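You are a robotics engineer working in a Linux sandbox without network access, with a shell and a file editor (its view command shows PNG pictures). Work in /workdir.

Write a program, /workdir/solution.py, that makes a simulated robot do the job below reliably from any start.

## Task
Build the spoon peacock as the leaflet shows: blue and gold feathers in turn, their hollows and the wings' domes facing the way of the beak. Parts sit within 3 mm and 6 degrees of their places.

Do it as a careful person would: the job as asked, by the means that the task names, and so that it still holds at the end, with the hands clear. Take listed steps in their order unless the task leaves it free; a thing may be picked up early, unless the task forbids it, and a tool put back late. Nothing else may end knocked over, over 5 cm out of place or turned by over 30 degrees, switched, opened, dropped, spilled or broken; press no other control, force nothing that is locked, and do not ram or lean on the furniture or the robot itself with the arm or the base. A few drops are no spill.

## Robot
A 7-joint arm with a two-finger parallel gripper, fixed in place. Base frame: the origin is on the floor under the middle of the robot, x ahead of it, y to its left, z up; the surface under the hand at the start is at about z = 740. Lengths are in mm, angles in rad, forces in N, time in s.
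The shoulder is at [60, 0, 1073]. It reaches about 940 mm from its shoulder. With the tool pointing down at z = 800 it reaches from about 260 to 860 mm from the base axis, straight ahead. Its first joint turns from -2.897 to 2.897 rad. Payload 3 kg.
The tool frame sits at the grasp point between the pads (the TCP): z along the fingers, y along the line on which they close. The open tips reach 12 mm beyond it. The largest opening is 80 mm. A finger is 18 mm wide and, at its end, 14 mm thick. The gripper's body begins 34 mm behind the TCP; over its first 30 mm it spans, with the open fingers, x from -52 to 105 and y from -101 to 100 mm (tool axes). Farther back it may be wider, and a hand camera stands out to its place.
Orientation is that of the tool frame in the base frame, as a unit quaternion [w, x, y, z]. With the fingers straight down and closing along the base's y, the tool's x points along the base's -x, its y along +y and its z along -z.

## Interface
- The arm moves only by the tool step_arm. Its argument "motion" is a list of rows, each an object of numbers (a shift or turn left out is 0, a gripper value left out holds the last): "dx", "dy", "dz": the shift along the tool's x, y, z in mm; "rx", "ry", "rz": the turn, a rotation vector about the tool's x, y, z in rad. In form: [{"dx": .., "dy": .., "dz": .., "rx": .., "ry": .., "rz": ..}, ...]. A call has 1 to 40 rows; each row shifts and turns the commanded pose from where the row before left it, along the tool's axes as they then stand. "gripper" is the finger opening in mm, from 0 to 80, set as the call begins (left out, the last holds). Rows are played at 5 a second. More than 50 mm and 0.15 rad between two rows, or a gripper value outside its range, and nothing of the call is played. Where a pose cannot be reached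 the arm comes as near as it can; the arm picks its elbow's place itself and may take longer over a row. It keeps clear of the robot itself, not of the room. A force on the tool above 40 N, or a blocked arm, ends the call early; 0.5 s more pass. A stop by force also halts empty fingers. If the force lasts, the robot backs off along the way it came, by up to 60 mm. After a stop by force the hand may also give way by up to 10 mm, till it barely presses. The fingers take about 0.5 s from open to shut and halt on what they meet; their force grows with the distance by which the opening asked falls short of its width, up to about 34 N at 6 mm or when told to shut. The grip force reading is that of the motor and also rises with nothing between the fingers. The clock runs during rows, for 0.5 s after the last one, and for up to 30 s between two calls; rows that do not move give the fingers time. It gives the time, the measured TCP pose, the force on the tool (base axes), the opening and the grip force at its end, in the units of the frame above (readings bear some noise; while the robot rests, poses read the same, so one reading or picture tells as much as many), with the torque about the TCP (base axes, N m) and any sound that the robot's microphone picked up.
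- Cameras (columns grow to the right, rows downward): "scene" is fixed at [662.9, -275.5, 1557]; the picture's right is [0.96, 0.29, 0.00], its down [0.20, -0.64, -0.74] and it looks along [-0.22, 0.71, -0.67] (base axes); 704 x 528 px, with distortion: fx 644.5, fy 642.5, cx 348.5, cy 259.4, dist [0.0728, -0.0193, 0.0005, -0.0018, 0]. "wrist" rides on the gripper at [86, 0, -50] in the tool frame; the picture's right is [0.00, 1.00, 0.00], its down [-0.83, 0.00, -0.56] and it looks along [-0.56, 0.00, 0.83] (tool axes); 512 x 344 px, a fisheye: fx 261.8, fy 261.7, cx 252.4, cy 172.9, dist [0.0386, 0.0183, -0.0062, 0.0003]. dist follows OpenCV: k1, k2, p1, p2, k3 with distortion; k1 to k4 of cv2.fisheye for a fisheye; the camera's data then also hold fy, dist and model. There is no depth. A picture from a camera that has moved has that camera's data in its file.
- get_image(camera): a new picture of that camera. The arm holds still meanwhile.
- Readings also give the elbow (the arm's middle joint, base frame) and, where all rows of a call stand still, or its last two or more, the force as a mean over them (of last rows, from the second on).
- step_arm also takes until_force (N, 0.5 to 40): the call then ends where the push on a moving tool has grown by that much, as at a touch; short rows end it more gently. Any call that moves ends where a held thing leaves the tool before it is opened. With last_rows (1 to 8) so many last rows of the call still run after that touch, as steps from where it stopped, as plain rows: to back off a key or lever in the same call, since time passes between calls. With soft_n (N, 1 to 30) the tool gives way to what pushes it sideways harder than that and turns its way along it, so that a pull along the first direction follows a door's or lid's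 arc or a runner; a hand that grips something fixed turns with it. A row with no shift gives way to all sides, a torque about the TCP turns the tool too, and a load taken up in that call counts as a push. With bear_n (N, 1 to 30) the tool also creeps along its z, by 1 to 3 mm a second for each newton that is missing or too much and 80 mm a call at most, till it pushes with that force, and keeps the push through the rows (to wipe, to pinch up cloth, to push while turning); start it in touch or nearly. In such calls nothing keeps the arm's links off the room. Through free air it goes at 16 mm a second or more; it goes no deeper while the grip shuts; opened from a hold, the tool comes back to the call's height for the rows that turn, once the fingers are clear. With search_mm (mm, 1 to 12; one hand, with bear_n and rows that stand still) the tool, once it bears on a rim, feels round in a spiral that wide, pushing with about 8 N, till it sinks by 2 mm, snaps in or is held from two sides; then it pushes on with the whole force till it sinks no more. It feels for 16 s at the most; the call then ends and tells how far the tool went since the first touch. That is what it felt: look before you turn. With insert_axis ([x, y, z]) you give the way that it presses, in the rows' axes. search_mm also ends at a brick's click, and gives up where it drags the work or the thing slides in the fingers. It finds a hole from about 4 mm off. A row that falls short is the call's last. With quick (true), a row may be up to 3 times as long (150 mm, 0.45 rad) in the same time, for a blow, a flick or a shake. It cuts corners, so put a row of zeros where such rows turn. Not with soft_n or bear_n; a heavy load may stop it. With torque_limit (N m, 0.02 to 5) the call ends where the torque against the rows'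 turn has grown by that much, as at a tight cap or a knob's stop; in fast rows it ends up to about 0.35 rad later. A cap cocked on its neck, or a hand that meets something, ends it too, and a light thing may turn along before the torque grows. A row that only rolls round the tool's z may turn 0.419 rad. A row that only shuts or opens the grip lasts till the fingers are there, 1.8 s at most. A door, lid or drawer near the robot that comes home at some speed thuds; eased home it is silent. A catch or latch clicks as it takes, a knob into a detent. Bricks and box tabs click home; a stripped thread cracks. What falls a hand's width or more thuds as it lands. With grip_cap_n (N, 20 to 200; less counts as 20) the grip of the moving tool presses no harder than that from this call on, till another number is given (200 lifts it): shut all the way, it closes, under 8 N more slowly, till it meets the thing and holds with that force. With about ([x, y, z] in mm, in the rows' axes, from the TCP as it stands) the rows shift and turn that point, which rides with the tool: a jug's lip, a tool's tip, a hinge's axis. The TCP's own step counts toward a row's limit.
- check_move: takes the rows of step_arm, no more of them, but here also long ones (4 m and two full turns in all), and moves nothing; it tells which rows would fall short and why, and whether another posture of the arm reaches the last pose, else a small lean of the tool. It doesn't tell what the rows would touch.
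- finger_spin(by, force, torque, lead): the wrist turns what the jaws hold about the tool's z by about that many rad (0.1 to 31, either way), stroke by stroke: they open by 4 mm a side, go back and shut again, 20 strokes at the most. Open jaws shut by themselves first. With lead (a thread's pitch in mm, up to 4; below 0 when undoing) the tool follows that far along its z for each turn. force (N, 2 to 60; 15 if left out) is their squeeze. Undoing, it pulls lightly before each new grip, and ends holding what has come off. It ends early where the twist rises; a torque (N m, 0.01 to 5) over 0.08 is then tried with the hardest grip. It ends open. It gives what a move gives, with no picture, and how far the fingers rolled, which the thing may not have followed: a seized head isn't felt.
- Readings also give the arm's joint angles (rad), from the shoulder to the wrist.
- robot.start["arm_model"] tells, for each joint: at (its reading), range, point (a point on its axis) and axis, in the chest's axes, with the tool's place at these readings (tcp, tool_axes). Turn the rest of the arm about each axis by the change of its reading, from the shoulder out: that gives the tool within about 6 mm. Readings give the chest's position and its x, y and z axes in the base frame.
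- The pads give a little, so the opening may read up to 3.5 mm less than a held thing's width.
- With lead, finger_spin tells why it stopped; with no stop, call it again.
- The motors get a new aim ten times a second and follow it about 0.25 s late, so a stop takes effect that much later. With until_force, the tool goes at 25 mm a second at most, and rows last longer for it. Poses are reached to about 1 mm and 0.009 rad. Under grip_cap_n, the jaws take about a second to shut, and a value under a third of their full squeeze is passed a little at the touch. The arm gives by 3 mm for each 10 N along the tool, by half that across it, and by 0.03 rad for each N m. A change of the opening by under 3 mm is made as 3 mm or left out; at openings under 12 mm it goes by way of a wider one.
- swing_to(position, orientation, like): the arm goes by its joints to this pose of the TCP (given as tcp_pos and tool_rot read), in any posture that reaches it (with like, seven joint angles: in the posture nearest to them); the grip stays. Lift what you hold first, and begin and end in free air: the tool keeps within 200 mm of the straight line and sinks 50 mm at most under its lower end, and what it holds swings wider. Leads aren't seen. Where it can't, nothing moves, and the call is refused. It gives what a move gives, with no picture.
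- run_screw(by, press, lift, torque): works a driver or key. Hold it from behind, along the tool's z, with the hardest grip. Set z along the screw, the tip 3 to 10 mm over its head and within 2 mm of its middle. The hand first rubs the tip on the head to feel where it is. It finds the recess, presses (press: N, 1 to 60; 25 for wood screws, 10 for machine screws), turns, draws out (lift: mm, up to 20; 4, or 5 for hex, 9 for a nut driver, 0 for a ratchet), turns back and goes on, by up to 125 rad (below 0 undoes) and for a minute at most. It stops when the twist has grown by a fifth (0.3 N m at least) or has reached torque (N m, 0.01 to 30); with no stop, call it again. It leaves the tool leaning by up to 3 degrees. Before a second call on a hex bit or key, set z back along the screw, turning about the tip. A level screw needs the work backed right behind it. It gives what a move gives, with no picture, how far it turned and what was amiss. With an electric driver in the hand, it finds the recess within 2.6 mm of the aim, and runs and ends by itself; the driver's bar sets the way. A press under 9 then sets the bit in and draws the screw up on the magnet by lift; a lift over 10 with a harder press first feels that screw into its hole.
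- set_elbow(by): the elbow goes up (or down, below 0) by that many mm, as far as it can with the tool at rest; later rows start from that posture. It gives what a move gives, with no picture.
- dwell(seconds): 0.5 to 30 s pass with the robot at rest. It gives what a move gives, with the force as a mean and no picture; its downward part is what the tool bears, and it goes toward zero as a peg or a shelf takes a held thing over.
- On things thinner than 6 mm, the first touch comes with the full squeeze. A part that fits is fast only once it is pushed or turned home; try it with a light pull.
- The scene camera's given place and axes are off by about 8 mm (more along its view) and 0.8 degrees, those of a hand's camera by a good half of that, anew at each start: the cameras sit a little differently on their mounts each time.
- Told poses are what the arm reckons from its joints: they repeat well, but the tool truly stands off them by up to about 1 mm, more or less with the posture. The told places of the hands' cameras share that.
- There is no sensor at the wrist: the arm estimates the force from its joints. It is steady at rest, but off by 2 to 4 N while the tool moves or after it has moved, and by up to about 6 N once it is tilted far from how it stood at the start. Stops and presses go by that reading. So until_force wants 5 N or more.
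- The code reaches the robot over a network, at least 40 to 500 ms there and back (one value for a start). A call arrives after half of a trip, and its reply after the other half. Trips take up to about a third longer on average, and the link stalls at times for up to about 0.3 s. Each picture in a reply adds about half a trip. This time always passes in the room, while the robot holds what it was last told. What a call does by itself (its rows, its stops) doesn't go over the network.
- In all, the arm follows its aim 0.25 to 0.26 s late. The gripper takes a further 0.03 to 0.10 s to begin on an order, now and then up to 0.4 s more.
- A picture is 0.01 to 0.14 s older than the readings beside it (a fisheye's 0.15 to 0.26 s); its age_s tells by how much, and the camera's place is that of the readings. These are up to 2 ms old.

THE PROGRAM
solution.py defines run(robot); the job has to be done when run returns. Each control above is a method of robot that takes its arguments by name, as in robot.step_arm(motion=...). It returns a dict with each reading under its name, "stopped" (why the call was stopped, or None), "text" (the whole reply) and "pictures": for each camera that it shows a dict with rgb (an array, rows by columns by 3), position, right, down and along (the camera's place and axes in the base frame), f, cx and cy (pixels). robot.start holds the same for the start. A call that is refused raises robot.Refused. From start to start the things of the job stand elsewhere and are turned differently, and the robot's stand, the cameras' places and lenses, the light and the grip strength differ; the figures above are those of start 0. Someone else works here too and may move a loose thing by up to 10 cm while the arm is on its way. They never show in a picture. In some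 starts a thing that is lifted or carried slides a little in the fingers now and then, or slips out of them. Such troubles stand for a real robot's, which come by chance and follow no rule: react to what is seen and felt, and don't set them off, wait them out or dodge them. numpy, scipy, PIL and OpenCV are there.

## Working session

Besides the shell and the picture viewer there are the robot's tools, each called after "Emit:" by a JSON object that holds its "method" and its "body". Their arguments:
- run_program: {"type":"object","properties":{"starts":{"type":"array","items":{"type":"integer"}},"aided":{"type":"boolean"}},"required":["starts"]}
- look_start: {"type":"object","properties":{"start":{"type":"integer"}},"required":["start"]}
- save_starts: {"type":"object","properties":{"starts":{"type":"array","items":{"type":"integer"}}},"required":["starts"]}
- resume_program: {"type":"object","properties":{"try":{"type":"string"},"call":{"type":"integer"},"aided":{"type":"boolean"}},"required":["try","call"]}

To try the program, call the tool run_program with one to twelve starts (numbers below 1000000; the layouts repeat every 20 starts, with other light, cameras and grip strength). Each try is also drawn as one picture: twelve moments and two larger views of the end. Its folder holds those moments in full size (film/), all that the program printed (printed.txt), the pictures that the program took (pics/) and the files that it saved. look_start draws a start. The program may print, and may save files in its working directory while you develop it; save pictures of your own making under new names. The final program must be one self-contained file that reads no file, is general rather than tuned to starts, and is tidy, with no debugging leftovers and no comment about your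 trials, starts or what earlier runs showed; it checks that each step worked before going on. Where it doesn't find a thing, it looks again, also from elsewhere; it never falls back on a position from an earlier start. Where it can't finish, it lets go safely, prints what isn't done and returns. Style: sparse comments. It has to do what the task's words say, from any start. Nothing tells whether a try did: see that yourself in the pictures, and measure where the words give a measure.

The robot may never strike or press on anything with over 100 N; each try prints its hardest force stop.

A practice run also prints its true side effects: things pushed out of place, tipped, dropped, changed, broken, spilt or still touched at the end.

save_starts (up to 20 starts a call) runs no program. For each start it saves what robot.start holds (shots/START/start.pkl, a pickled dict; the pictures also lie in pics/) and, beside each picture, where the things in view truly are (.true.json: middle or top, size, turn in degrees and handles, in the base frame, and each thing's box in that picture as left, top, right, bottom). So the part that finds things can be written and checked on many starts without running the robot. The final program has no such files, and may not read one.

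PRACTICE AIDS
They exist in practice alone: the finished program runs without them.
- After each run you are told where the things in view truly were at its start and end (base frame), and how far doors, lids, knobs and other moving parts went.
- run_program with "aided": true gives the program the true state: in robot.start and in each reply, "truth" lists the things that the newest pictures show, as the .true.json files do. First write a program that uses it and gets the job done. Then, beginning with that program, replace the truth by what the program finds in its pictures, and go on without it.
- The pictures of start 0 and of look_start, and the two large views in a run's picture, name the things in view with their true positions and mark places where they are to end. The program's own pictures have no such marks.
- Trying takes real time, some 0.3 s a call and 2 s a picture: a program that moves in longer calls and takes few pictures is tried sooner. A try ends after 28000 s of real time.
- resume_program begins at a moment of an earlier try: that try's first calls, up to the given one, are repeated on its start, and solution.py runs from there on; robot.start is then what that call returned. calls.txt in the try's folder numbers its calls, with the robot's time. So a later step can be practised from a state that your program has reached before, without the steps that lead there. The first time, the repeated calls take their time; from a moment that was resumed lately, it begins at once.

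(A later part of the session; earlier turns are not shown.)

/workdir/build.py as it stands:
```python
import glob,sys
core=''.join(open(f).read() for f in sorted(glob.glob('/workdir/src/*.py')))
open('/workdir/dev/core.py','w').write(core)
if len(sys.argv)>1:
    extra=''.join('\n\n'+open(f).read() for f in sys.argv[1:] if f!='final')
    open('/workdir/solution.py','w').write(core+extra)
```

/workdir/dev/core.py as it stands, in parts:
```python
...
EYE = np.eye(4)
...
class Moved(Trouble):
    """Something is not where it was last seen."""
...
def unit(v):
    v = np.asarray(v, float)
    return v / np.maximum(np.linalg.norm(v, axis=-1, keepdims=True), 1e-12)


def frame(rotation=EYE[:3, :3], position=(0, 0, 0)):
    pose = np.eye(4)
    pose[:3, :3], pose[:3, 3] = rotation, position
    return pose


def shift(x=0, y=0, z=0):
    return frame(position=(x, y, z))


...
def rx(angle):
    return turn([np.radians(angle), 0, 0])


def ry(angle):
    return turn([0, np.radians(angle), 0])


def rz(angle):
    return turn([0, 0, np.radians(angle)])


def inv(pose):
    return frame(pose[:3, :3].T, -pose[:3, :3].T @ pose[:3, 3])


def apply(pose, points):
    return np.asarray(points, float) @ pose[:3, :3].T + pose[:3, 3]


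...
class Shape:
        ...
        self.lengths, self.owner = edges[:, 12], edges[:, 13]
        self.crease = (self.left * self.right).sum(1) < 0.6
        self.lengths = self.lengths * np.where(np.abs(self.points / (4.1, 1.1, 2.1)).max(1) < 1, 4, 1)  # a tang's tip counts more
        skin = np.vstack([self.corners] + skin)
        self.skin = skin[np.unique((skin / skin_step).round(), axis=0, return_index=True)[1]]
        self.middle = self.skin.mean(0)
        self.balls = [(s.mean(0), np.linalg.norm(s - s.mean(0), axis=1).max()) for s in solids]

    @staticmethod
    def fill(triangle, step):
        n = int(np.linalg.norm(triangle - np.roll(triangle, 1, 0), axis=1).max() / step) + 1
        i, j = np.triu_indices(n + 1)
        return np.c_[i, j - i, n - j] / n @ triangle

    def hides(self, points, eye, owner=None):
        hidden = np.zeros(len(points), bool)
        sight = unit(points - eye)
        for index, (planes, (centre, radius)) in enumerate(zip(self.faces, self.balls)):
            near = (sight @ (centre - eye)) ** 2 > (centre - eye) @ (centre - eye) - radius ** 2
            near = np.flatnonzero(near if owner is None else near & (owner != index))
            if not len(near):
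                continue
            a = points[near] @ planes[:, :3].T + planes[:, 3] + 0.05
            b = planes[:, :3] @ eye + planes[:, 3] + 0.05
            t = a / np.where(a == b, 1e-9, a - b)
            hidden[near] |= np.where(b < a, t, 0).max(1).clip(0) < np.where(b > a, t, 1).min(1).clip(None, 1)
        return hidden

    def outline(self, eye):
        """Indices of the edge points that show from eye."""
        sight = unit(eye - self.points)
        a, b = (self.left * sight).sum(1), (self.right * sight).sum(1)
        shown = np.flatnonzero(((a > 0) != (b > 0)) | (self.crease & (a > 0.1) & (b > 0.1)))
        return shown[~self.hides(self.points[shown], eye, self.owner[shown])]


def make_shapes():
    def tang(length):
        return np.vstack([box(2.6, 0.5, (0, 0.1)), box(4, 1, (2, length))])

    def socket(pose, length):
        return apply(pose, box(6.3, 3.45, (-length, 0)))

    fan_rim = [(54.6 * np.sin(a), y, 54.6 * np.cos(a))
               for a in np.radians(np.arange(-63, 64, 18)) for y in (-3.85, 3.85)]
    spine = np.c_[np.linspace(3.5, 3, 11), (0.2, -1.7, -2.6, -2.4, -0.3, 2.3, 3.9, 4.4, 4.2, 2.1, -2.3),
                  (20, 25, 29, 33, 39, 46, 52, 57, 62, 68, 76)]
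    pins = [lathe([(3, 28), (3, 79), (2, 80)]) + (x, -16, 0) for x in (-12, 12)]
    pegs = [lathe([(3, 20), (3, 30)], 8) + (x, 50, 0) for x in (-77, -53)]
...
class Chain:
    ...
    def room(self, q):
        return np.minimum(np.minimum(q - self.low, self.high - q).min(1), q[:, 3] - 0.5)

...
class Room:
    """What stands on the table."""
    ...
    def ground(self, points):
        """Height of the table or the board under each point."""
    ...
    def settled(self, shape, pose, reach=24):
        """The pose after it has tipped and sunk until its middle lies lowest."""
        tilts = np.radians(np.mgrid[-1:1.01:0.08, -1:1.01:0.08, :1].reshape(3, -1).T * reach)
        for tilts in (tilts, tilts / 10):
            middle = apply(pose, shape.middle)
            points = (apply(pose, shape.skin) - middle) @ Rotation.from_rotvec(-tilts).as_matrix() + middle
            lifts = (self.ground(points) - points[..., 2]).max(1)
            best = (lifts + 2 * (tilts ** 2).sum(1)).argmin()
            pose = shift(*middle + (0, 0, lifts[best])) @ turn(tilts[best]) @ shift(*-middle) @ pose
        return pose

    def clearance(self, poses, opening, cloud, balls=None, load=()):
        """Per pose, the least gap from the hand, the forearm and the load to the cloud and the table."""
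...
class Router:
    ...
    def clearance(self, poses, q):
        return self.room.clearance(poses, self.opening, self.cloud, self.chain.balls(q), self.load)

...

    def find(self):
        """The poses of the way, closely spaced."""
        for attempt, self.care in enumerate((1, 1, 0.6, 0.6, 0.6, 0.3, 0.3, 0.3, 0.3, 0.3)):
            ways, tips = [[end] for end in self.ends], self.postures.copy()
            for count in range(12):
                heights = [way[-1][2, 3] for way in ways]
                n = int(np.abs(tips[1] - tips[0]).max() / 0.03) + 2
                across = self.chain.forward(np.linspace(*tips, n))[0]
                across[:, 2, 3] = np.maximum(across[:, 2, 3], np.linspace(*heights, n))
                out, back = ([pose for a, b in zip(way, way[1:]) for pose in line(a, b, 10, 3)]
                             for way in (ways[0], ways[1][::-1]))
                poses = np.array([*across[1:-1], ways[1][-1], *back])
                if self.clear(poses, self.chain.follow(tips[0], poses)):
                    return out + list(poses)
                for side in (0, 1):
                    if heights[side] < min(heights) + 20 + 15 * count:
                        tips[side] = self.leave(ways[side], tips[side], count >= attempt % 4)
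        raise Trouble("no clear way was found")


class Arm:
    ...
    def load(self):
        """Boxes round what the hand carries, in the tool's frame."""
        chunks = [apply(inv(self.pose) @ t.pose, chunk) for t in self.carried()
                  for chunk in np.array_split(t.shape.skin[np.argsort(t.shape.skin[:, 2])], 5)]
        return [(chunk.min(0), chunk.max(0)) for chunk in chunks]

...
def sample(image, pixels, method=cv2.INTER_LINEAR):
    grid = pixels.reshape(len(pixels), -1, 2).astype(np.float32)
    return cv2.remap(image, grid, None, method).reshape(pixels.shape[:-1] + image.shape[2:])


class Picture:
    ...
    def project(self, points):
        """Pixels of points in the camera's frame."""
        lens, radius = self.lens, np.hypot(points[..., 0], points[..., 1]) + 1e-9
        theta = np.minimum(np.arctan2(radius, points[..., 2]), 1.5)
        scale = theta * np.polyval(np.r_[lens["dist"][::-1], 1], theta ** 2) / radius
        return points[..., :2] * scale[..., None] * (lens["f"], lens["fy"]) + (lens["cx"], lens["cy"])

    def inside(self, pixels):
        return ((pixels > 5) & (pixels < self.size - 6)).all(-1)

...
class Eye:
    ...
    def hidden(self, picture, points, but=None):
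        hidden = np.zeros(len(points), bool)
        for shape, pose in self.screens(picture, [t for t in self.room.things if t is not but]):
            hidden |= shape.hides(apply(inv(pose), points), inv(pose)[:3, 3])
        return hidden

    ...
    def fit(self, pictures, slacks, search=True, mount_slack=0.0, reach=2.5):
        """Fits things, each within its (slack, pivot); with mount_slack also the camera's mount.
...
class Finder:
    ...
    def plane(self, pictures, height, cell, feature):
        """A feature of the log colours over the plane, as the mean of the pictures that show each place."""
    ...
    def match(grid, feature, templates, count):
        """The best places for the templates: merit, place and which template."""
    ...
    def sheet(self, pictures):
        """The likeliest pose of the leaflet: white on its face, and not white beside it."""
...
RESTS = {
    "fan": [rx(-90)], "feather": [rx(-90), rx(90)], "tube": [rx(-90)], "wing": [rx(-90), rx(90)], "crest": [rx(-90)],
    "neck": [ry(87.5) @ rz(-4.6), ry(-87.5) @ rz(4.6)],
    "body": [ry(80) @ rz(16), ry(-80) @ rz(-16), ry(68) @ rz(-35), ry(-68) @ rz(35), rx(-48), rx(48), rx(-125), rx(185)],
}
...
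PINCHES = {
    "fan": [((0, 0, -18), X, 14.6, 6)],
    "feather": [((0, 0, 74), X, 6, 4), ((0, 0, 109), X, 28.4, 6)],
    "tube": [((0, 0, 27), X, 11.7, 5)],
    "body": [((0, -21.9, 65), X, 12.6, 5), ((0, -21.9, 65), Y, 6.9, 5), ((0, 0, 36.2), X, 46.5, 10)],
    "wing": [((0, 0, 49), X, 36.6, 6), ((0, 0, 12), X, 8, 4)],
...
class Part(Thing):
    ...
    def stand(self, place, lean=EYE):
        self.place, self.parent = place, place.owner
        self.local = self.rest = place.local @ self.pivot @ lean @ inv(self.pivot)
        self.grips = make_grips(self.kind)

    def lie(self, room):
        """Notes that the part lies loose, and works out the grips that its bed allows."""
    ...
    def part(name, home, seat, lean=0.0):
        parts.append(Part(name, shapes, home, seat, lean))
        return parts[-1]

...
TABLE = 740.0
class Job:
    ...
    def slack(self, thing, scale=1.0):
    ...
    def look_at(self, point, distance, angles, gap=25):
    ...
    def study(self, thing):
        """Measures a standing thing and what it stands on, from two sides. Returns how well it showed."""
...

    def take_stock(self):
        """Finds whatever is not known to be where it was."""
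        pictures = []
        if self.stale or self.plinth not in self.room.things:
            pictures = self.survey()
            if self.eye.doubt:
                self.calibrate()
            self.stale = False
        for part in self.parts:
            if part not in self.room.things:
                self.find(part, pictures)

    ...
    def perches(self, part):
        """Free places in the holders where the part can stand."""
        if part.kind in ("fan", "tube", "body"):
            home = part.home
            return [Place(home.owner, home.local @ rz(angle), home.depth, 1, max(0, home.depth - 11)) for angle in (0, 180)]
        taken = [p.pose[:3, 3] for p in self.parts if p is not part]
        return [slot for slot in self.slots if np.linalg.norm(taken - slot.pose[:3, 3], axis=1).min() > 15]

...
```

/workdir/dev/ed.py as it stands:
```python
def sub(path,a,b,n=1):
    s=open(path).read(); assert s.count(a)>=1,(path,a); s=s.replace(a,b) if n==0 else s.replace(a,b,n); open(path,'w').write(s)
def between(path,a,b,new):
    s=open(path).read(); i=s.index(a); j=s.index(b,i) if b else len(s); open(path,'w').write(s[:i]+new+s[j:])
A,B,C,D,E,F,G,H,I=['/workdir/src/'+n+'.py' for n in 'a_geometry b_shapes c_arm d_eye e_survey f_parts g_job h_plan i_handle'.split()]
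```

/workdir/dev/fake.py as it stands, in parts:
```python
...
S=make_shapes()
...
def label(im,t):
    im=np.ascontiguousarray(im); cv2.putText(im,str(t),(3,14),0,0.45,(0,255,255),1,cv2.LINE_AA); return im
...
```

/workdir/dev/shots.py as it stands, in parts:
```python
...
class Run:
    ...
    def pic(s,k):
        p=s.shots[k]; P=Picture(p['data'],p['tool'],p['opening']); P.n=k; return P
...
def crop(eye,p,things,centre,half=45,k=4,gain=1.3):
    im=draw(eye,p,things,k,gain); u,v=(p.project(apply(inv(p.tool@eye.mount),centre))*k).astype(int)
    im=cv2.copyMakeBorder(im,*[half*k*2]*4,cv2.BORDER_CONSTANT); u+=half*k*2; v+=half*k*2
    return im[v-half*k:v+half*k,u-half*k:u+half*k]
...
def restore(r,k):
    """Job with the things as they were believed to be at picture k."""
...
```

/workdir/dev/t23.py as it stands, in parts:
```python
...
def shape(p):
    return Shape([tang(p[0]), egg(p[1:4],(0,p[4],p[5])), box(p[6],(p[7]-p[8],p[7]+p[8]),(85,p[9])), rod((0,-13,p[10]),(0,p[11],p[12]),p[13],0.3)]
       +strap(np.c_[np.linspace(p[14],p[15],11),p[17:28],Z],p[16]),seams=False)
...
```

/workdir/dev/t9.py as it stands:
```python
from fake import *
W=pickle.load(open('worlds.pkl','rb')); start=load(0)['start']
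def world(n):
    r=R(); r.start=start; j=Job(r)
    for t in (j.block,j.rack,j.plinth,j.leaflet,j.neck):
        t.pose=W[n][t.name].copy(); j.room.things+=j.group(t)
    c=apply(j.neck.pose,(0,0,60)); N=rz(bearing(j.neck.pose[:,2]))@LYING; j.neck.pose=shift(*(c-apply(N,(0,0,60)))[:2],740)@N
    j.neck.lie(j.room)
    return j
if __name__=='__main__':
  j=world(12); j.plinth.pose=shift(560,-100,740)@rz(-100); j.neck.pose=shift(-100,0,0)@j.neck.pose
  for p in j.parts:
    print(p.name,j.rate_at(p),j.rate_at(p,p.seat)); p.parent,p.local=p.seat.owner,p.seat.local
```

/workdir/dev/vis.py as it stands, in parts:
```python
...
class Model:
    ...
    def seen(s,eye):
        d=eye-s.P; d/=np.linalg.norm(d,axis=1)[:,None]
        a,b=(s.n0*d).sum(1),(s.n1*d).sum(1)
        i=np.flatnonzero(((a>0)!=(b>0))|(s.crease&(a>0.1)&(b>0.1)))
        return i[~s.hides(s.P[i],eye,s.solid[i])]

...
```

```bash
cd /workdir/dev; cat > t36.py <<'E'
from sim import *
j=world(15); p=j.neck; room=j.room; self=p
for rank, (point, axis, width, depth) in enumerate(PINCHES[self.kind]):
            point, closing = apply(self.pose, point), self.pose[:3, :3] @ axis
            down = unit(closing * closing[2] - (0, 0, 1))
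            beside = point + np.outer(np.linspace(-1, 1, 9), closing) * (width / 2 + 20)
            room_below = (beside[:, 2] - room.ground(beside)).min() / -down[2] - 1
            print(point,room_below)
            corner = frame(np.c_[np.cross(closing, down), closing, down], point + down * min(depth, room_below))
            for flip, lean in itertools.product((0, 180), (0, 25, 38, 46)):
                pose = corner @ rz(flip) @ ry(lean) @ shift(9.5 * np.sign(lean), 0, -12)
                x, y, z = apply(inv(pose) @ self.pose, self.shape.points).T
                y = y[(np.abs(x) < 9.5) & (z < 13.5)]
                pose, opening = pose @ shift(y=(y.min() + y.max()) / 2), min(width + 13, 79)
                print('  ',flip,lean,np.ptp(y),room.clearance([pose], opening, apply(self.pose, self.shape.skin))[0],room.clearance([pose], opening, np.zeros((1,3)))[0])
E
python t36.py
```

```text
[595.11 355.42 748.64] 5.781738093309611
   0 0 6.899999999999999 1.695887242922936 1.695887242922936
   0 25 19.935856042332002 0.5147381563505551 1.8160711320083465
   0 38 12.979934472900506 1.8160711320083465 1.8160711320083465
   0 46 6.899999999999999 1.6958872429230496 1.6958872429230496
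   180 0 6.9 1.695887242922936 1.695887242922936
   180 25 6.9 1.6958872429230496 1.6958872429230496
   180 38 6.9 1.6958872429230496 1.6958872429230496
   180 46 6.9 0.9321613943736929 1.6958872429230496
[574.75 268.79 744.44] -25.926518907833902Traceback (most recent call last):
  File "/workdir/dev/t36.py", line 14, in <module>
    pose, opening = pose @ shift(y=(y.min() + y.max()) / 2), min(width + 13, 79)
                                    ~~~~~^^
    return umr_minimum(a, axis, None, out, keepdims, initial, where)
ValueError: zero-size array to reduction operation minimum which has no identity
```

```bash
cd /workdir && PYTHONPATH=dev python - <<'E'
from ed import *
sub(F,'''            room_below = (beside[:, 2] - room.ground(beside)).min() / -down[2] - 1
''','''            ground = room.ground(beside)
            room_below = (beside[:, 2] - np.where(ground < point[2], ground, room.table)).min() / -down[2] - 1
''')
sub(C,'''            points = (apply(pose, shape.skin) - middle) @''','''            points = (apply(pose, np.vstack([shape.corners, shape.skin[::3]])) - middle) @''')
E
python build.py; ls runs | tail -20; grep -n -A8 "Slipped" runs/022_start4[2579]/log.txt | cut -c1-260 | head -90
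```

```text
021_start45
021_start46
021_start47
021_start48
021_start49
021_start50
022_start40
022_start41
022_start42
022_start43
022_start44
022_start45
022_start46
022_start47
022_start48
022_start49
022_start50
022_start52
023_start41
023_start44
runs/022_start42/log.txt:108: 291.6 c155 TROUBLE Slipped the gold feather slipped out of the fingers ['advance', 'inspect', 'travel2', 'travel', 'play'] [ 587.8  312.6 1023.1]
runs/022_start42/log.txt-109- 291.6 c155 find gold feather 
runs/022_start42/log.txt-110- 302.9 c161    fit [59, 60, 61] gold feather 0.20 [-0.2  1.4  4.3  0.4 -1.5 -3.7]
runs/022_start42/log.txt-111- 302.9 c161    fit [59, 60, 61] gold feather 0.41 [  0.7   1.7  -2.3  -0.    5.9 -11.8]
runs/022_start42/log.txt-112- 302.9 c161    fit [59, 60, 61] gold feather 0.13 [-5.9 -0.2  5.1 -0.3  1.7 -0.2]
runs/022_start42/log.txt-113- 302.9 c161    fit [59, 60, 61] gold feather 0.10 [ 6.2  0.1 -0.1 -0.1 -2.   0.5]
runs/022_start42/log.txt-114- 302.9 c161    fit [59, 60, 61] gold feather 0.44 [-4.   0.1 -6.8 -0.1  6.9 -1.3]
runs/022_start42/log.txt-115- 302.9 c161    fit [59, 60, 61] gold feather 0.08 [ 0.4  0.2 -0.3 -0.  -0.7 -1. ]
runs/022_start42/log.txt-116- 302.9 c161    [519.5 220.6 744.4 -90.    1.2 -19.8] truth [-264.5   68.2   16.7] off [145.7  18.5  64.1] tilt 103 vs 89.4
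--
runs/022_start45/log.txt:193: 442.6 c266 TROUBLE Slipped the blue feather slipped out of the fingers ['advance', 'inspect', 'travel2', 'travel', 'play'] [647.3  67.8 942.3]
runs/022_start45/log.txt-194- 442.6 c266 find blue feather 
runs/022_start45/log.txt-195- 453.8 c272    fit [97, 98, 99] blue feather 0.31 [-3.2 -0.1 -2.8 -0.2  2.6  1.8]
runs/022_start45/log.txt-196- 453.8 c272    fit [97, 98, 99] blue feather 0.22 [ 6.7  1.6  6.6  0.4  0.3 -5.1]
runs/022_start45/log.txt-197- 453.8 c272    fit [97, 98, 99] blue feather 0.15 [-5.   0.  -6.1 -0.   2.6 -0.4]
runs/022_start45/log.txt-198- 453.8 c272    fit [97, 98, 99] blue feather 0.23 [-7.4 -0.1 -2.  -0.1  0.6  1.8]
runs/022_start45/log.txt-199- 453.8 c272    fit [97, 98, 99] blue feather 0.37 [ 22.4  -0.1   2.1   0.4  -7.4 -10.8]
runs/022_start45/log.txt-200- 453.8 c272    fit [97, 98, 99] blue feather 0.11 [ 3.3 -0.4 -0.5 -0.2 -1.5  2.6]
runs/022_start45/log.txt-201- 453.8 c272 NOT FOUND blue feather the blue feather was not found [{'name': 'blue feather', 'centre': [517.0, 216.0, 812.0], 'size': [28.0, 7.0, 136.0], 'yaw': -65.0, 'tilt': 3, 'foot_top_z': [744.0, 880.0]}, {'name': 'blue feather
--
runs/022_start47/log.txt:329: 723.9 c429 TROUBLE Slipped the wing slipped out of the fingers ['advance', 'inspect', 'travel2', 'travel', 'play'] [675.  615.9 968.9]
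runs/022_start47/log.txt-330- 723.9 c429 find wing 
runs/022_start47/log.txt-331- 736.2 c435    fit [157, 158, 159] wing 0.66 [ 2.1 -1.2  1.6 -0.5  2.1  5.7]
runs/022_start47/log.txt-332- 736.2 c435    fit [157, 158, 159] wing 0.23 [-5.3 -0.3  3.6 -0.1 -0.9  4.1]
runs/022_start47/log.txt-333- 736.2 c435    fit [157, 158, 159] wing 0.29 [ 5.7 -0.3 -3.8  0.   2.8  2.2]
runs/022_start47/log.txt-334- 736.2 c435    fit [157, 158, 159] wing 0.00 [ 0.  0.  0.  0.  0. -0.]
runs/022_start47/log.txt-335- 736.2 c435    fit [157, 158, 159] wing 0.00 [ 0.  0.  0.  0.  0. -0.]
runs/022_start47/log.txt-336- 736.2 c435    fit [157, 158, 159] wing 0.00 [ 0.  0.  0.  0. -0.  0.]
runs/022_start47/log.txt-337- 736.2 c435    [679.9 550.5 742.1 -88.  -29.6  37.9] truth [-180.5  151.3    5.2] off [-0.7  0.2  0.9] tilt 90 vs 90.6
--
runs/022_start49/log.txt:107: 265.7 c150 TROUBLE Slipped the gold feather slipped out of the fingers ['advance', 'inspect', 'travel2', 'travel', 'play'] [ 675.1 -185.2 1032.4]
runs/022_start49/log.txt-108- 265.7 c150 find gold feather 
runs/022_start49/log.txt-109- 275.3 c156    fit [59, 60, 61] gold feather 0.34 [-1.4 -1.5  0.8 -0.7 -0.2 -3.6]
runs/022_start49/log.txt-110- 275.3 c156    fit [59, 60, 61] gold feather 0.18 [-9.7 -0.3 -1.  -0.4  2.7 -0.2]
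runs/022_start49/log.txt-111- 275.3 c156    fit [59, 60, 61] gold feather 0.10 [-2.5 -0.2 -2.5 -0.1  3.8  0.6]
runs/022_start49/log.txt-112- 275.3 c156    fit [59, 60, 61] gold feather 0.08 [-2.  -0.2 -3.3 -0.1  0.7  3.1]
runs/022_start49/log.txt-113- 275.3 c156    fit [59, 60, 61] gold feather 0.10 [-8.6 -0.2 -4.2 -0.1  3.7 -1.2]
runs/022_start49/log.txt-114- 275.3 c156    fit [59, 60, 61] gold feather 0.27 [-4.4  0.2  1.4 -0.1  2.7 -5.4]
runs/022_start49/log.txt-115- 275.3 c156 NOT FOUND gold feather the gold feather was not found [{'name': 'gold feather', 'centre': [618.0, -211.0, 742.0], 'size': [28.0, 7.0, 136.0], 'yaw': 139.0, 'tilt': 87, 'foot_top_z': [735.0, 749.0]}, {'name': 'gold feath
--
runs/022_start49/log.txt:209: 466.4 c269 TROUBLE Slipped the blue feather slipped out of the fingers ['advance', 'inspect', 'travel2', 'travel', 'play'] [ 398.9  161.8 1000.1]
runs/022_start49/log.txt-210- 466.4 c269 find blue feather 
runs/022_start49/log.txt-211- 478.2 c275    fit [101, 102, 103] blue feather 0.25 [-2.4  0.4 -0.1  0.2 -1.4  0.8]
runs/022_start49/log.txt-212- 478.2 c275    fit [101, 102, 103] blue feather 0.25 [ 4.3 -0.1 -2.  -0.3 -1.2 -2.1]
runs/022_start49/log.txt-213- 478.2 c275    fit [101, 102, 103] blue feather 0.16 [-13.2  -0.1   2.9   0.2   5.6   2.4]
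runs/022_start49/log.txt-214- 478.2 c275    fit [101, 102, 103] blue feather 0.22 [ 0.   0.2 -9.6  0.2 -1.6 -0.3]
runs/022_start49/log.txt-215- 478.2 c275    fit [101, 102, 103] blue feather 0.10 [ 4.9  0.4  3.3  0.3 -0.8  1.3]
runs/022_start49/log.txt-216- 478.2 c275    fit [101, 102, 103] blue feather 0.38 [ 1.9  4.6  1.3  2.3  0.9 -3.8]
runs/022_start49/log.txt-217- 478.2 c275 NOT FOUND blue feather the blue feather was not found [{'name': 'blue feather', 'centre': [467.0, 206.0, 754.0], 'size': [28.0, 7.0, 136.0], 'yaw': 116.0, 'tilt': 99, 'foot_top_z': [739.0, 769.0]}, {'name': 'blue feathe
--
runs/022_start49/log.txt:260: 558.9 c324 TROUBLE Slipped the tube slipped out of the fingers ['advance', 'insert', 'travel2', 'travel', 'play'] [ 707.1 -185.3 1070.8]
runs/022_start49/log.txt-261- 558.9 c324 find tube 
runs/022_start49/log.txt-262- 568.1 c330    fit [122, 123, 124] tube 0.43 [ 0.4  0.4  2.4  0.2 10.8  2.1]
runs/022_start49/log.txt-263- 568.1 c330    fit [122, 123, 124] tube 0.27 [ 3.2  0.  -0.8  0.  -8.1  0.3]
runs/022_start49/log.txt-264- 568.1 c330    fit [122, 123, 124] tube 0.22 [ 9.2 -0.2  2.3  0.1  2.1 -0. ]
runs/022_start49/log.txt-265- 568.1 c330    fit [122, 123, 124] tube 0.24 [ 9.8  0.1  0.4  0.   3.1 -0.2]
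runs/022_start49/log.txt-266- 568.1 c330    fit [122, 123, 124] tube 0.00 [ 0.  0.  0.  0.  0. -0.]
runs/022_start49/log.txt-267- 568.1 c330    fit [122, 123, 124] tube 0.00 [ 0.  0.  0.  0. -0.  0.]
runs/022_start49/log.txt-268- 568.1 c330    [ 659.7 -160.5  745.2  -40.7 -103.6  104.9] truth [277.5 148.7  16.3] off [-43.5 -10.2   3.3] tilt 180 vs 90.0
```

```bash
cd /workdir/dev && cat > t37.py <<'E'
from shots import *
ims=[]
for n,ks in (('022_start42',(59,)),('022_start45',(97,)),('022_start47',(157,)),('022_start49',(59,101,122))):
    r=Run(n)
    for k in ks: ims.append(label(r.shots[k]['data']['rgb'][...,::-1],f'{n} {k}'))
sheet(ims,3,'../v/a.png')
E
python t37.py
```

```text
(no output)
```

View /workdir/v/a.png

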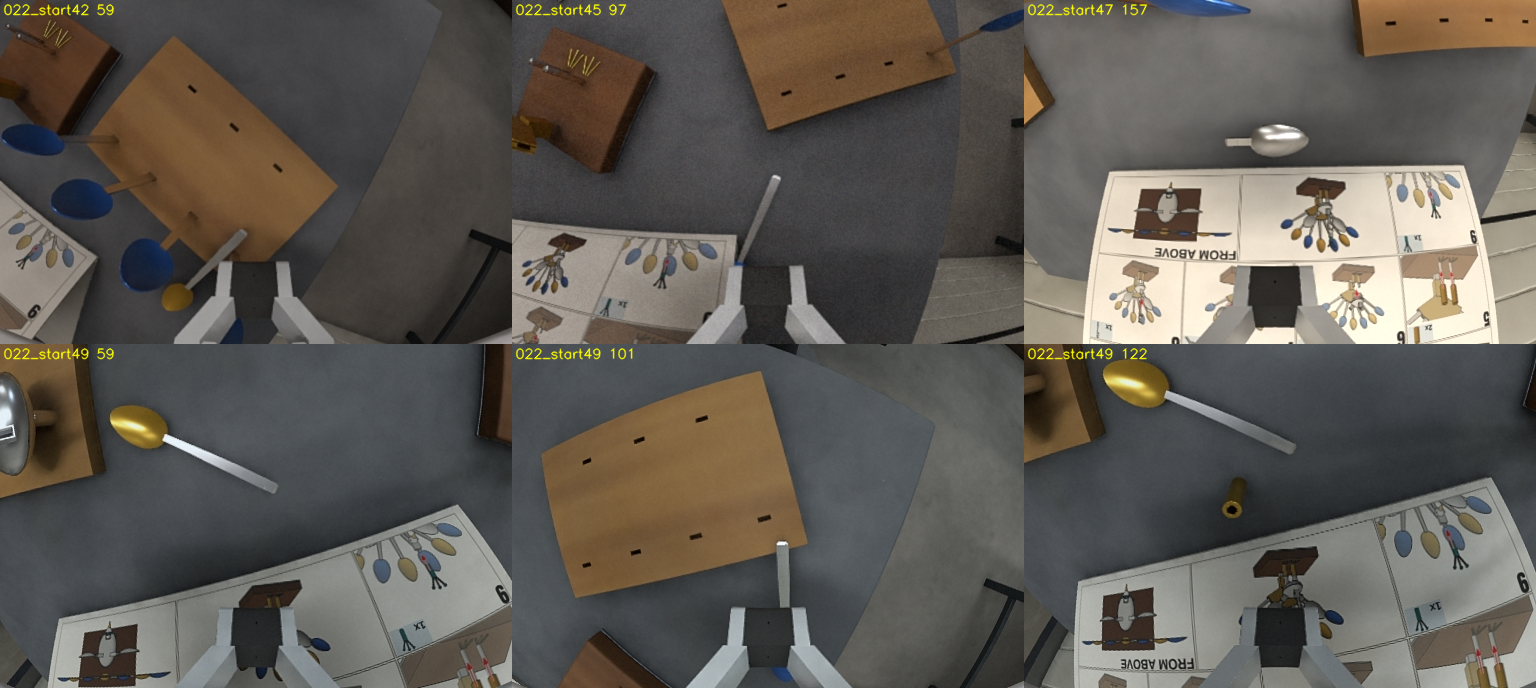

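```bash
cd /workdir && PYTHONPATH=dev python - <<'E'
from ed import *
between(E,'''    @staticmethod
    def odd(''',None,'''    @staticmethod
    def odd(colours, window):
        return colours - cv2.medianBlur((colours * 45).astype(np.uint8), window) / 45

    def specks(self, pictures):
        """Places of small golden spots on the table."""
        def gold(colours, _):
            return np.clip(self.odd(colours, 17) @ (0.7, 0.3, -1), 0, 0.5)

        radius = np.hypot(*np.mgrid[-12:13, -12:13])
        template = (radius < 2.5) / (radius < 2.5).sum() - 3 * (radius > 5) / (radius > 5).sum()
        found = list(self.match(*self.plane(pictures, 4, 2.5, gold), [template], 4))
        return [place for merit, place, _ in found if merit > 0.4 * found[0][0]]

    def oddness(self, pictures, grid, height, cell, window):
        """How much each place just above the table or a board differs from its surroundings."""
        total, weight = np.zeros(grid.shape[:2]), np.zeros(grid.shape[:2])
        for picture in pictures:
            points = apply(inv(picture.tool @ self.eye.mount), grid + (0, 0, height))
            pixels = picture.project(points)
            colours = np.log(sample(cv2.GaussianBlur(picture.rgb, (0, 0), cell / 4), pixels) + 8)
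            shown = picture.inside(pixels)
            shown[shown] = ~self.eye.hidden(picture, points[shown])
            for ground in np.unique(grid[..., 2]):
                free = cv2.erode((shown & (grid[..., 2] == ground)).astype(np.float32), np.ones((5, 5)))
                blurred = [cv2.blur(layer, (window, window)) for layer in (colours * free[..., None], free + 1e-6)]
                odd = self.odd(np.where(free[..., None], colours, blurred[0] / blurred[1][..., None]), window)
                share = free / (points ** 2).sum(2)
                total += share * np.hypot(odd.mean(2) / 0.35, (odd[..., 0] - odd[..., 2]) / 0.25).clip(0, 1) ** 2
                weight += share
        return (total / np.maximum(weight, 1e-20)).astype(np.float32)

    def strays(self, pictures, thing, rests, spot, reach, cell):
        """Likely poses of a small thing that lies within reach of the spot, in one of its resting poses."""
        poses, templates, half = [], [], int(85 / cell)
        for rest, yaw in itertools.product(rests, np.arange(0, 360, 6)):
            points = apply(rz(yaw) @ rest, thing.shape.points)
            middle = (points.min(0) + points.max(0)) / 2
            mask = np.zeros((2 * half + 1,) * 2, np.uint8)
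            for index in range(len(thing.shape.faces)):
                corners = ((points - middle)[thing.shape.owner == index, :2] / cell + half) * 8
                cv2.fillConvexPoly(mask, cv2.convexHull(corners.astype(np.int32)), 255, cv2.LINE_AA, 3)
            core = cv2.GaussianBlur(mask / 255, (0, 0), 0.7) ** 2
            halo = cv2.GaussianBlur(mask / 255, (0, 0), 9 / cell) * (cv2.dilate(mask, np.ones((5, 5))) == 0)
            poses.append(shift(*-middle) @ rz(yaw) @ rest)
            templates.append(core / core.sum() - halo / halo.sum())
        steps = np.arange(-reach - 90, reach + 90, cell)
        grid = np.dstack(np.meshgrid(spot[0] + steps, spot[1] + steps, [0.0]))
        grid[..., 2] = self.eye.room.ground(grid)
        height = np.ptp(apply(rests[0], thing.shape.corners)[:, 2]) / 2
        feature = self.oddness(pictures, grid, height, cell, 2 * int(55 / cell) + 1)
        found = []
        for k in range(0, len(poses), 60):
            found += [(merit, shift(*place) @ poses[k + index])
                      for merit, place, index in self.match(grid, feature, templates[k:k + 60], 6)
                      if np.abs(place - spot)[:2].max() < reach]
        return sorted(found, key=lambda item: -item[0])
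''')
sub(F,'''"tube": [rx(-90)],''','''"tube": [rx(-90), EYE],''')
between(G,'''    def find(self''','''    def take_stock''','''    def find_standing(self, part):
        """Looks whether the part stands in a place over which it was last seen."""
        last = part.pose
        for place in [part.seat] + self.perches(part):
            offset = part.offset(place)
            if np.hypot(*offset[:2]) < 25 and offset[2] < place.depth + 100 and np.linalg.norm(offset[3:]) < 40:
                part.stand(place)
                self.room.things.append(part)
                if self.study(part) > 0.4:
                    return True
                self.room.things.remove(part)
                part.parent, part.local, part.place = None, last, None
        return False

    def find_lying(self, part, spot):
        """The best match for the part in close looks at a spot: its merit and pose."""
        spot = np.r_[spot[:2], self.room.ground(spot[None])]
        pictures = self.look_at(spot, 200, ((0, -30), (65, -5), (-65, -5)))
        found, results = self.finder.strays(pictures, part, RESTS[part.kind], spot, 70, 1.5), [(0.0, part.pose)]
        for merit, pose in found[:8]:
            if merit > 0.6 * found[0][0]:
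                part.pose = pose
                for scale in (3, 1):
                    part.pose = self.room.settled(part.shape, part.pose, 12 * scale)
                    score = self.eye.fit(pictures, {part: self.slack(part, scale)})[0]
                results.append((score + merit / 2, part.pose))
        return max(results, key=lambda result: result[0])

    def spots(self, part, pictures):
        """Spots that are worth a closer look: around where the part was last seen, or anywhere in the pictures."""
        def marked(pictures, centre, reach):
            spots = []
            for _, pose in self.finder.strays(pictures, part, RESTS[part.kind][:2], centre, reach, 2.5):
                spot = apply(pose, part.shape.middle)
                if all(np.linalg.norm(spot - other) > 50 for other in spots):
                    spots.append(spot)
            return spots

        last = apply(part.pose, part.shape.middle)
        if TABLE < last[2] < TABLE + 60:
            yield last
        if pictures:
            yield from self.finder.specks(pictures) if part is self.neck else []
            yield from marked(pictures, np.r_[self.finder.centre, 0], 600)[:6]
        else:
            last[2] = TABLE
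            yield from marked(self.look_at(last, 330, ((0, -30), (65, -10), (-65, -10))), last, 260)[:3]

    def find(self, part, pictures):
        if self.find_standing(part):
            return
        last, results = part.pose, [(0.0, EYE)]
        for spot in self.spots(part, pictures):
            results.append(self.find_lying(part, spot))
            part.pose = last
            if results[-1][0] > 0.75:
                break
        merit, pose = max(results, key=lambda result: result[0])
        if merit < 0.55:
            raise Moved(f"the {part.name} was not found")
        part.pose = pose
        part.lie(self.room)
        self.room.things.append(part)

''')
E
python build.py; cd dev; cat > t38.py <<'E'
from shots import *
ims=[]
for n,ks in (('022_start42',((59,'gold feather'),)),('022_start45',((97,'blue feather'),)),('022_start47',((157,'wing'),)),('022_start49',((59,'gold feather'),(101,'blue feather'),(122,'tube')))):
    r=Run(n)
    for k,name in ks:
        j=restore(r,k); P=[r.pic(k+i) for i in range(3)]; part=next(p for p in j.parts if p.name==name and p not in j.room.things)
        tr=[t for i in range(3) for t in r.shots[k+i]['truth'] if name in t['name'] and t['tilt']>60][-1]
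        j.look_at=lambda *a:P; t0=time.time()
        odd=j.finder.oddness; F=[]
        j.finder.oddness=lambda *a:(F.append(odd(*a)),F[-1])[1]
        st=j.finder.strays; 
        def st2(*a): f=st(*a); print('   ',np.array([m for m,_ in f])); return f
        j.finder.strays=st2
        m,part.pose=j.find_lying(part,np.array(tr['centre'])+(10,-10,0))
        c=apply(part.pose,(part.shape.corners.min(0)+part.shape.corners.max(0))/2)
        print(n,k,name,round(m,2),c-tr['centre'],tr['tilt'],np.degrees(np.arccos(part.pose[2,2])).round(),'y up',part.pose[2,1].round(2),f'{time.time()-t0:.1f}s')
        ims+=[cv2.cvtColor(cv2.resize((F[0][::-1]*255).astype(np.uint8),(300,300)),8)]+[crop(j.eye,p,[part],c,75,2) for p in P]
sheet(ims,4,'../v/a.png')
E
python t38.py
```

```text
    [0.69 0.69 0.39 0.39]
022_start42 59 gold feather 0.9 [-0.19 -0.48 -1.21] 103 103.0 y up -0.97 1.0s
    [0.42 0.42 0.37 0.37 0.35 0.35]
022_start45 97 blue feather 0.88 [ 0.36  0.57 -5.37] 88 88.0 y up -1.0 2.0s
    [0.64 0.64 0.19 0.19 0.13 0.13]
022_start47 157 wing 0.93 [ 1.22 -0.07 -0.6 ] 90 91.0 y up -1.0 1.0s
    [0.81 0.81 0.67 0.67 0.4  0.4 ]
022_start49 59 gold feather 1.13 [-0.14 -0.73  0.04] 87 87.0 y up -1.0 1.6s
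    [0.73 0.73 0.55 0.55 0.38 0.38 0.38 0.38 0.34 0.34 0.19 0.19]
022_start49 101 blue feather 0.98 [-0.23 -0.29 -5.44] 99 100.0 y up -0.99 1.5s
    [0.79 0.64 0.59 0.51]
022_start49 122 tube 1.11 [-0.24  0.09  0.22] 180 0.0 y up -0.0 1.0s
```

View /workdir/v/a.png

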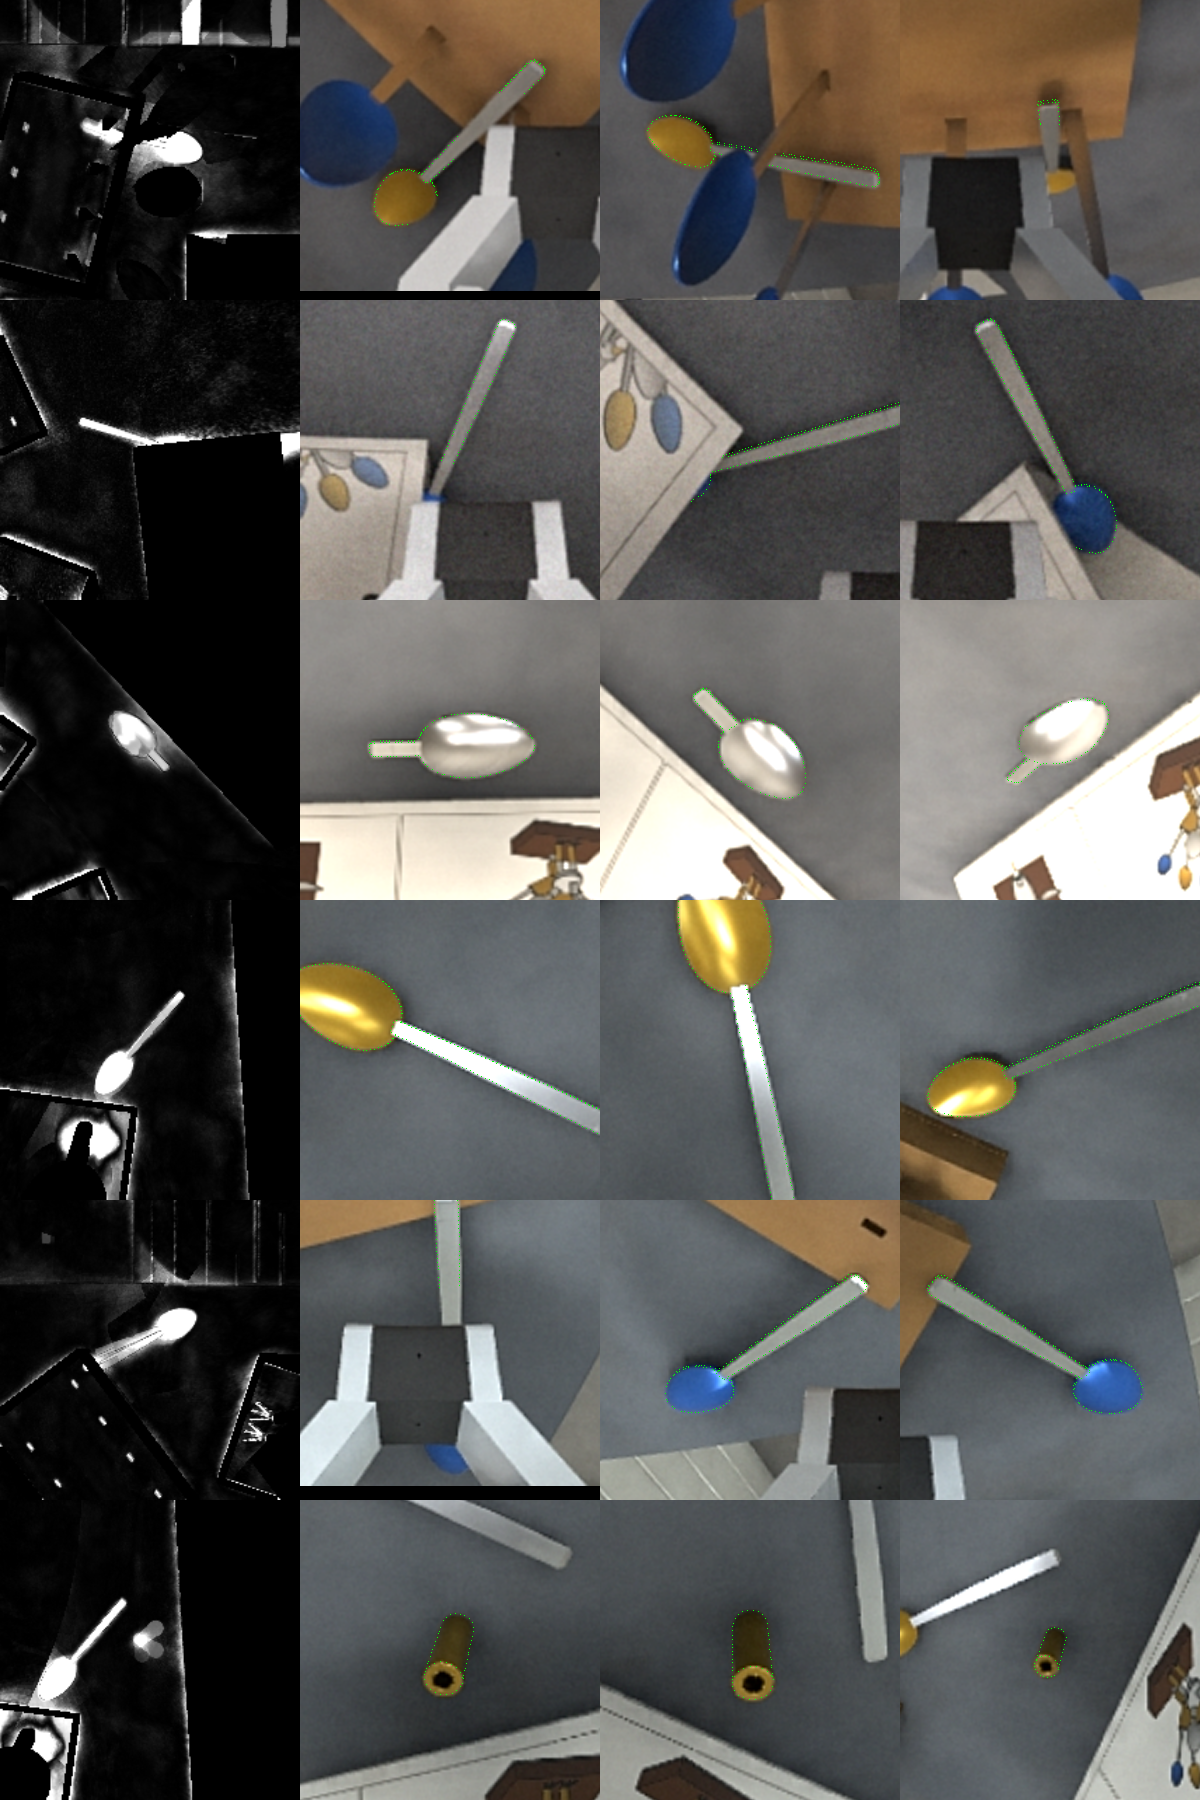

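```bash
cd /workdir/dev; cat > t39.py <<'E'
from shots import *
ims=[]
for n,k,name in (('022_start42',59,'gold feather'),('022_start45',97,'blue feather'),('022_start49',101,'blue feather'),('022_start49',59,'gold feather')):
    r=Run(n)
    j=restore(r,k); P=[r.pic(k+i) for i in range(3)]; part=next(p for p in j.parts if p.name==name and p not in j.room.things)
    tr=[t for i in range(3) for t in r.shots[k+i]['truth'] if name in t['name'] and t['tilt']>60][-1]; print(tr)
    j.look_at=lambda *a:P
    R0=RESTS['feather'][:]
    for rest in R0:
        RESTS['feather'][:]=[rest]
        m,part.pose=j.find_lying(part,np.array(tr['centre'])+(10,-10,0))
        for free in (0,1):
            if free: sl,pv=j.slack(part); sl[2:5]=3,6,3; m=j.eye.fit(P,{part:(sl,pv)})[0]
            else: m=j.eye.score(P,[part])
            c=apply(part.pose,(0,2.6,68))
            print('  ',round(m,2),c-tr['centre'],np.degrees(np.arccos(part.pose[2,2])).round(1),'y up',part.pose[2,1].round(2),apply(part.pose,[(0,0,0),(0,0,112)])[:,2])
    RESTS['feather'][:]=R0
E
python t39.py
```

```text
{'name': 'gold feather', 'centre': [693.0, 315.0, 755.0], 'size': [28.0, 7.0, 136.0], 'yaw': -102.0, 'tilt': 103, 'foot_top_z': [735.0, 774.0]}
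   0.55 [-0.11 -0.5  -1.28] 103.3 y up -0.97 [771.88 746.14]
   0.61 [ 0.18 -0.41 -1.07] 103.4 y up -0.97 [772.19 746.28]
   0.5 [-0.76 -0.58  4.91] 101.0 y up 0.98 [770.3  748.98]
   0.51 [-1.05 -0.5   5.3 ] 100.9 y up 0.98 [770.56 749.47]
{'name': 'blue feather', 'centre': [711.0, 58.0, 746.0], 'size': [28.0, 7.0, 136.0], 'yaw': 73.0, 'tilt': 88, 'foot_top_z': [739.0, 753.0]}
   0.67 [ 0.46  0.54 -5.42] 88.5 y up -1.0 [741.34 744.37]
   0.68 [ 0.48  0.56 -5.35] 88.6 y up -1.0 [741.54 744.36]
   0.66 [ 0.27  0.55 -0.01] 88.1 y up 1.0 [741.16 744.84]
   0.69 [0.36 0.57 0.16] 88.2 y up 1.0 [741.38 744.97]
{'name': 'blue feather', 'centre': [467.0, 206.0, 754.0], 'size': [28.0, 7.0, 136.0], 'yaw': 116.0, 'tilt': 99, 'foot_top_z': [739.0, 769.0]}
   0.61 [-0.15 -0.25 -5.51] 99.7 y up -0.99 [762.45 743.68]
   0.65 [ 0.05 -0.12 -5.41] 99.7 y up -0.98 [762.65 743.7 ]
   0.55 [ 0.54  0.22 -0.32] 99.2 y up 0.99 [761.93 744.11]
   0.6 [ 0.94  0.52 -0.2 ] 99.3 y up 0.99 [762.18 744.16]
{'name': 'gold feather', 'centre': [618.0, -211.0, 742.0], 'size': [28.0, 7.0, 136.0], 'yaw': 139.0, 'tilt': 87, 'foot_top_z': [735.0, 749.0]}
   0.73 [-0.21 -0.81 -0.01] 87.3 y up -1.0 [741.4  746.65]
   0.74 [-0.19 -0.81  0.17] 87.4 y up -1.0 [741.69 746.76]
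   0.72 [-0.11 -0.48  5.54] 86.8 y up 1.0 [741.2  747.37]
   0.75 [-0.15 -0.5   5.77] 86.9 y up 1.0 [741.54 747.53]
```

```bash
cd /workdir/dev; cat > t40.py <<'E'
from t9 import *
room=Room(0.)
for kind,rests in RESTS.items():
    for rest in rests:
        P=rest
        for _ in range(3): P=room.settled(S[kind],P,12)
        print(kind,rest[2,:3],P[2],S[kind].middle)
import pickle
for n in (0,1,2,3):
    print([t for s in load(n)['shots'] for t in s['truth'] if 'neck' in t['name']][:1])
E
python t40.py
```

```text
fan [-0. -1.  0.] [-0.   -1.   -0.07  7.45] [ 0.04 -0.23 18.6 ]
feather [-0. -1.  0.] [-0.05 -1.    0.04  1.18] [ 0.3   1.18 89.93]
feather [0. 1. 0.] [-0.    1.   -0.    1.08] [ 0.3   1.18 89.93]
tube [-0. -1.  0.] [-0.16 -0.99  0.    5.78] [ 0.02  0.12 15.57]
tube [0. 0. 1.] [-0.   -0.    1.    0.01] [ 0.02  0.12 15.57]
wing [-0. -1.  0.] [ 0.   -1.   -0.    1.07] [-0.05 -2.01 48.5 ]
wing [0. 1. 0.] [0.01 1.   0.06 4.93] [-0.05 -2.01 48.5 ]
crest [-0. -1.  0.] [ 0.   -1.    0.03  0.95] [-0.35 -0.14 32.  ]
neck [-1.   -0.08  0.04] [-0.93 -0.36  0.03  4.03] [ 0.   -3.55 69.52]
neck [ 1.   -0.08  0.04] [ 0.93 -0.36  0.03  4.03] [ 0.   -3.55 69.52]
body [-0.95  0.27  0.17] [-0.94  0.28  0.2  16.66] [-0.06  0.02 37.82]
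body [0.95 0.27 0.17] [ 0.94  0.28  0.2  16.66] [-0.06  0.02 37.82]
body [-0.76 -0.53  0.37] [-0.77 -0.54  0.33 14.5 ] [-0.06  0.02 37.82]
body [ 0.76 -0.53  0.37] [ 0.77 -0.54  0.33 14.5 ] [-0.06  0.02 37.82]
body [-0.   -0.74  0.67] [ 0.01 -0.74  0.67  4.22] [-0.06  0.02 37.82]
body [0.   0.74 0.67] [0.01 0.74 0.67 4.22] [-0.06  0.02 37.82]
body [-0.   -0.82 -0.57] [ 0.   -0.82 -0.57 50.82] [-0.06  0.02 37.82]
body [ 0.   -0.09 -1.  ] [ 0.   -0.09 -1.   68.1 ] [-0.06  0.02 37.82]
[{'name': 'peacock neck', 'centre': [812.0, 304.0, 747.0], 'size': [16.0, 36.0, 102.0], 'yaw': 104.0, 'tilt': 88, 'foot_top_z': [736.0, 759.0]}]
[{'name': 'peacock neck', 'centre': [361.0, -124.0, 747.0], 'size': [16.0, 36.0, 102.0], 'yaw': 123.0, 'tilt': 88, 'foot_top_z': [736.0, 759.0]}]
[{'name': 'peacock neck', 'centre': [353.0, 14.0, 747.0], 'size': [16.0, 36.0, 102.0], 'yaw': -83.0, 'tilt': 88, 'foot_top_z': [735.0, 759.0]}]
[{'name': 'peacock neck', 'centre': [699.0, 308.0, 747.0], 'size': [16.0, 36.0, 102.0], 'yaw': 174.0, 'tilt': 88, 'foot_top_z': [736.0, 759.0]}]
```

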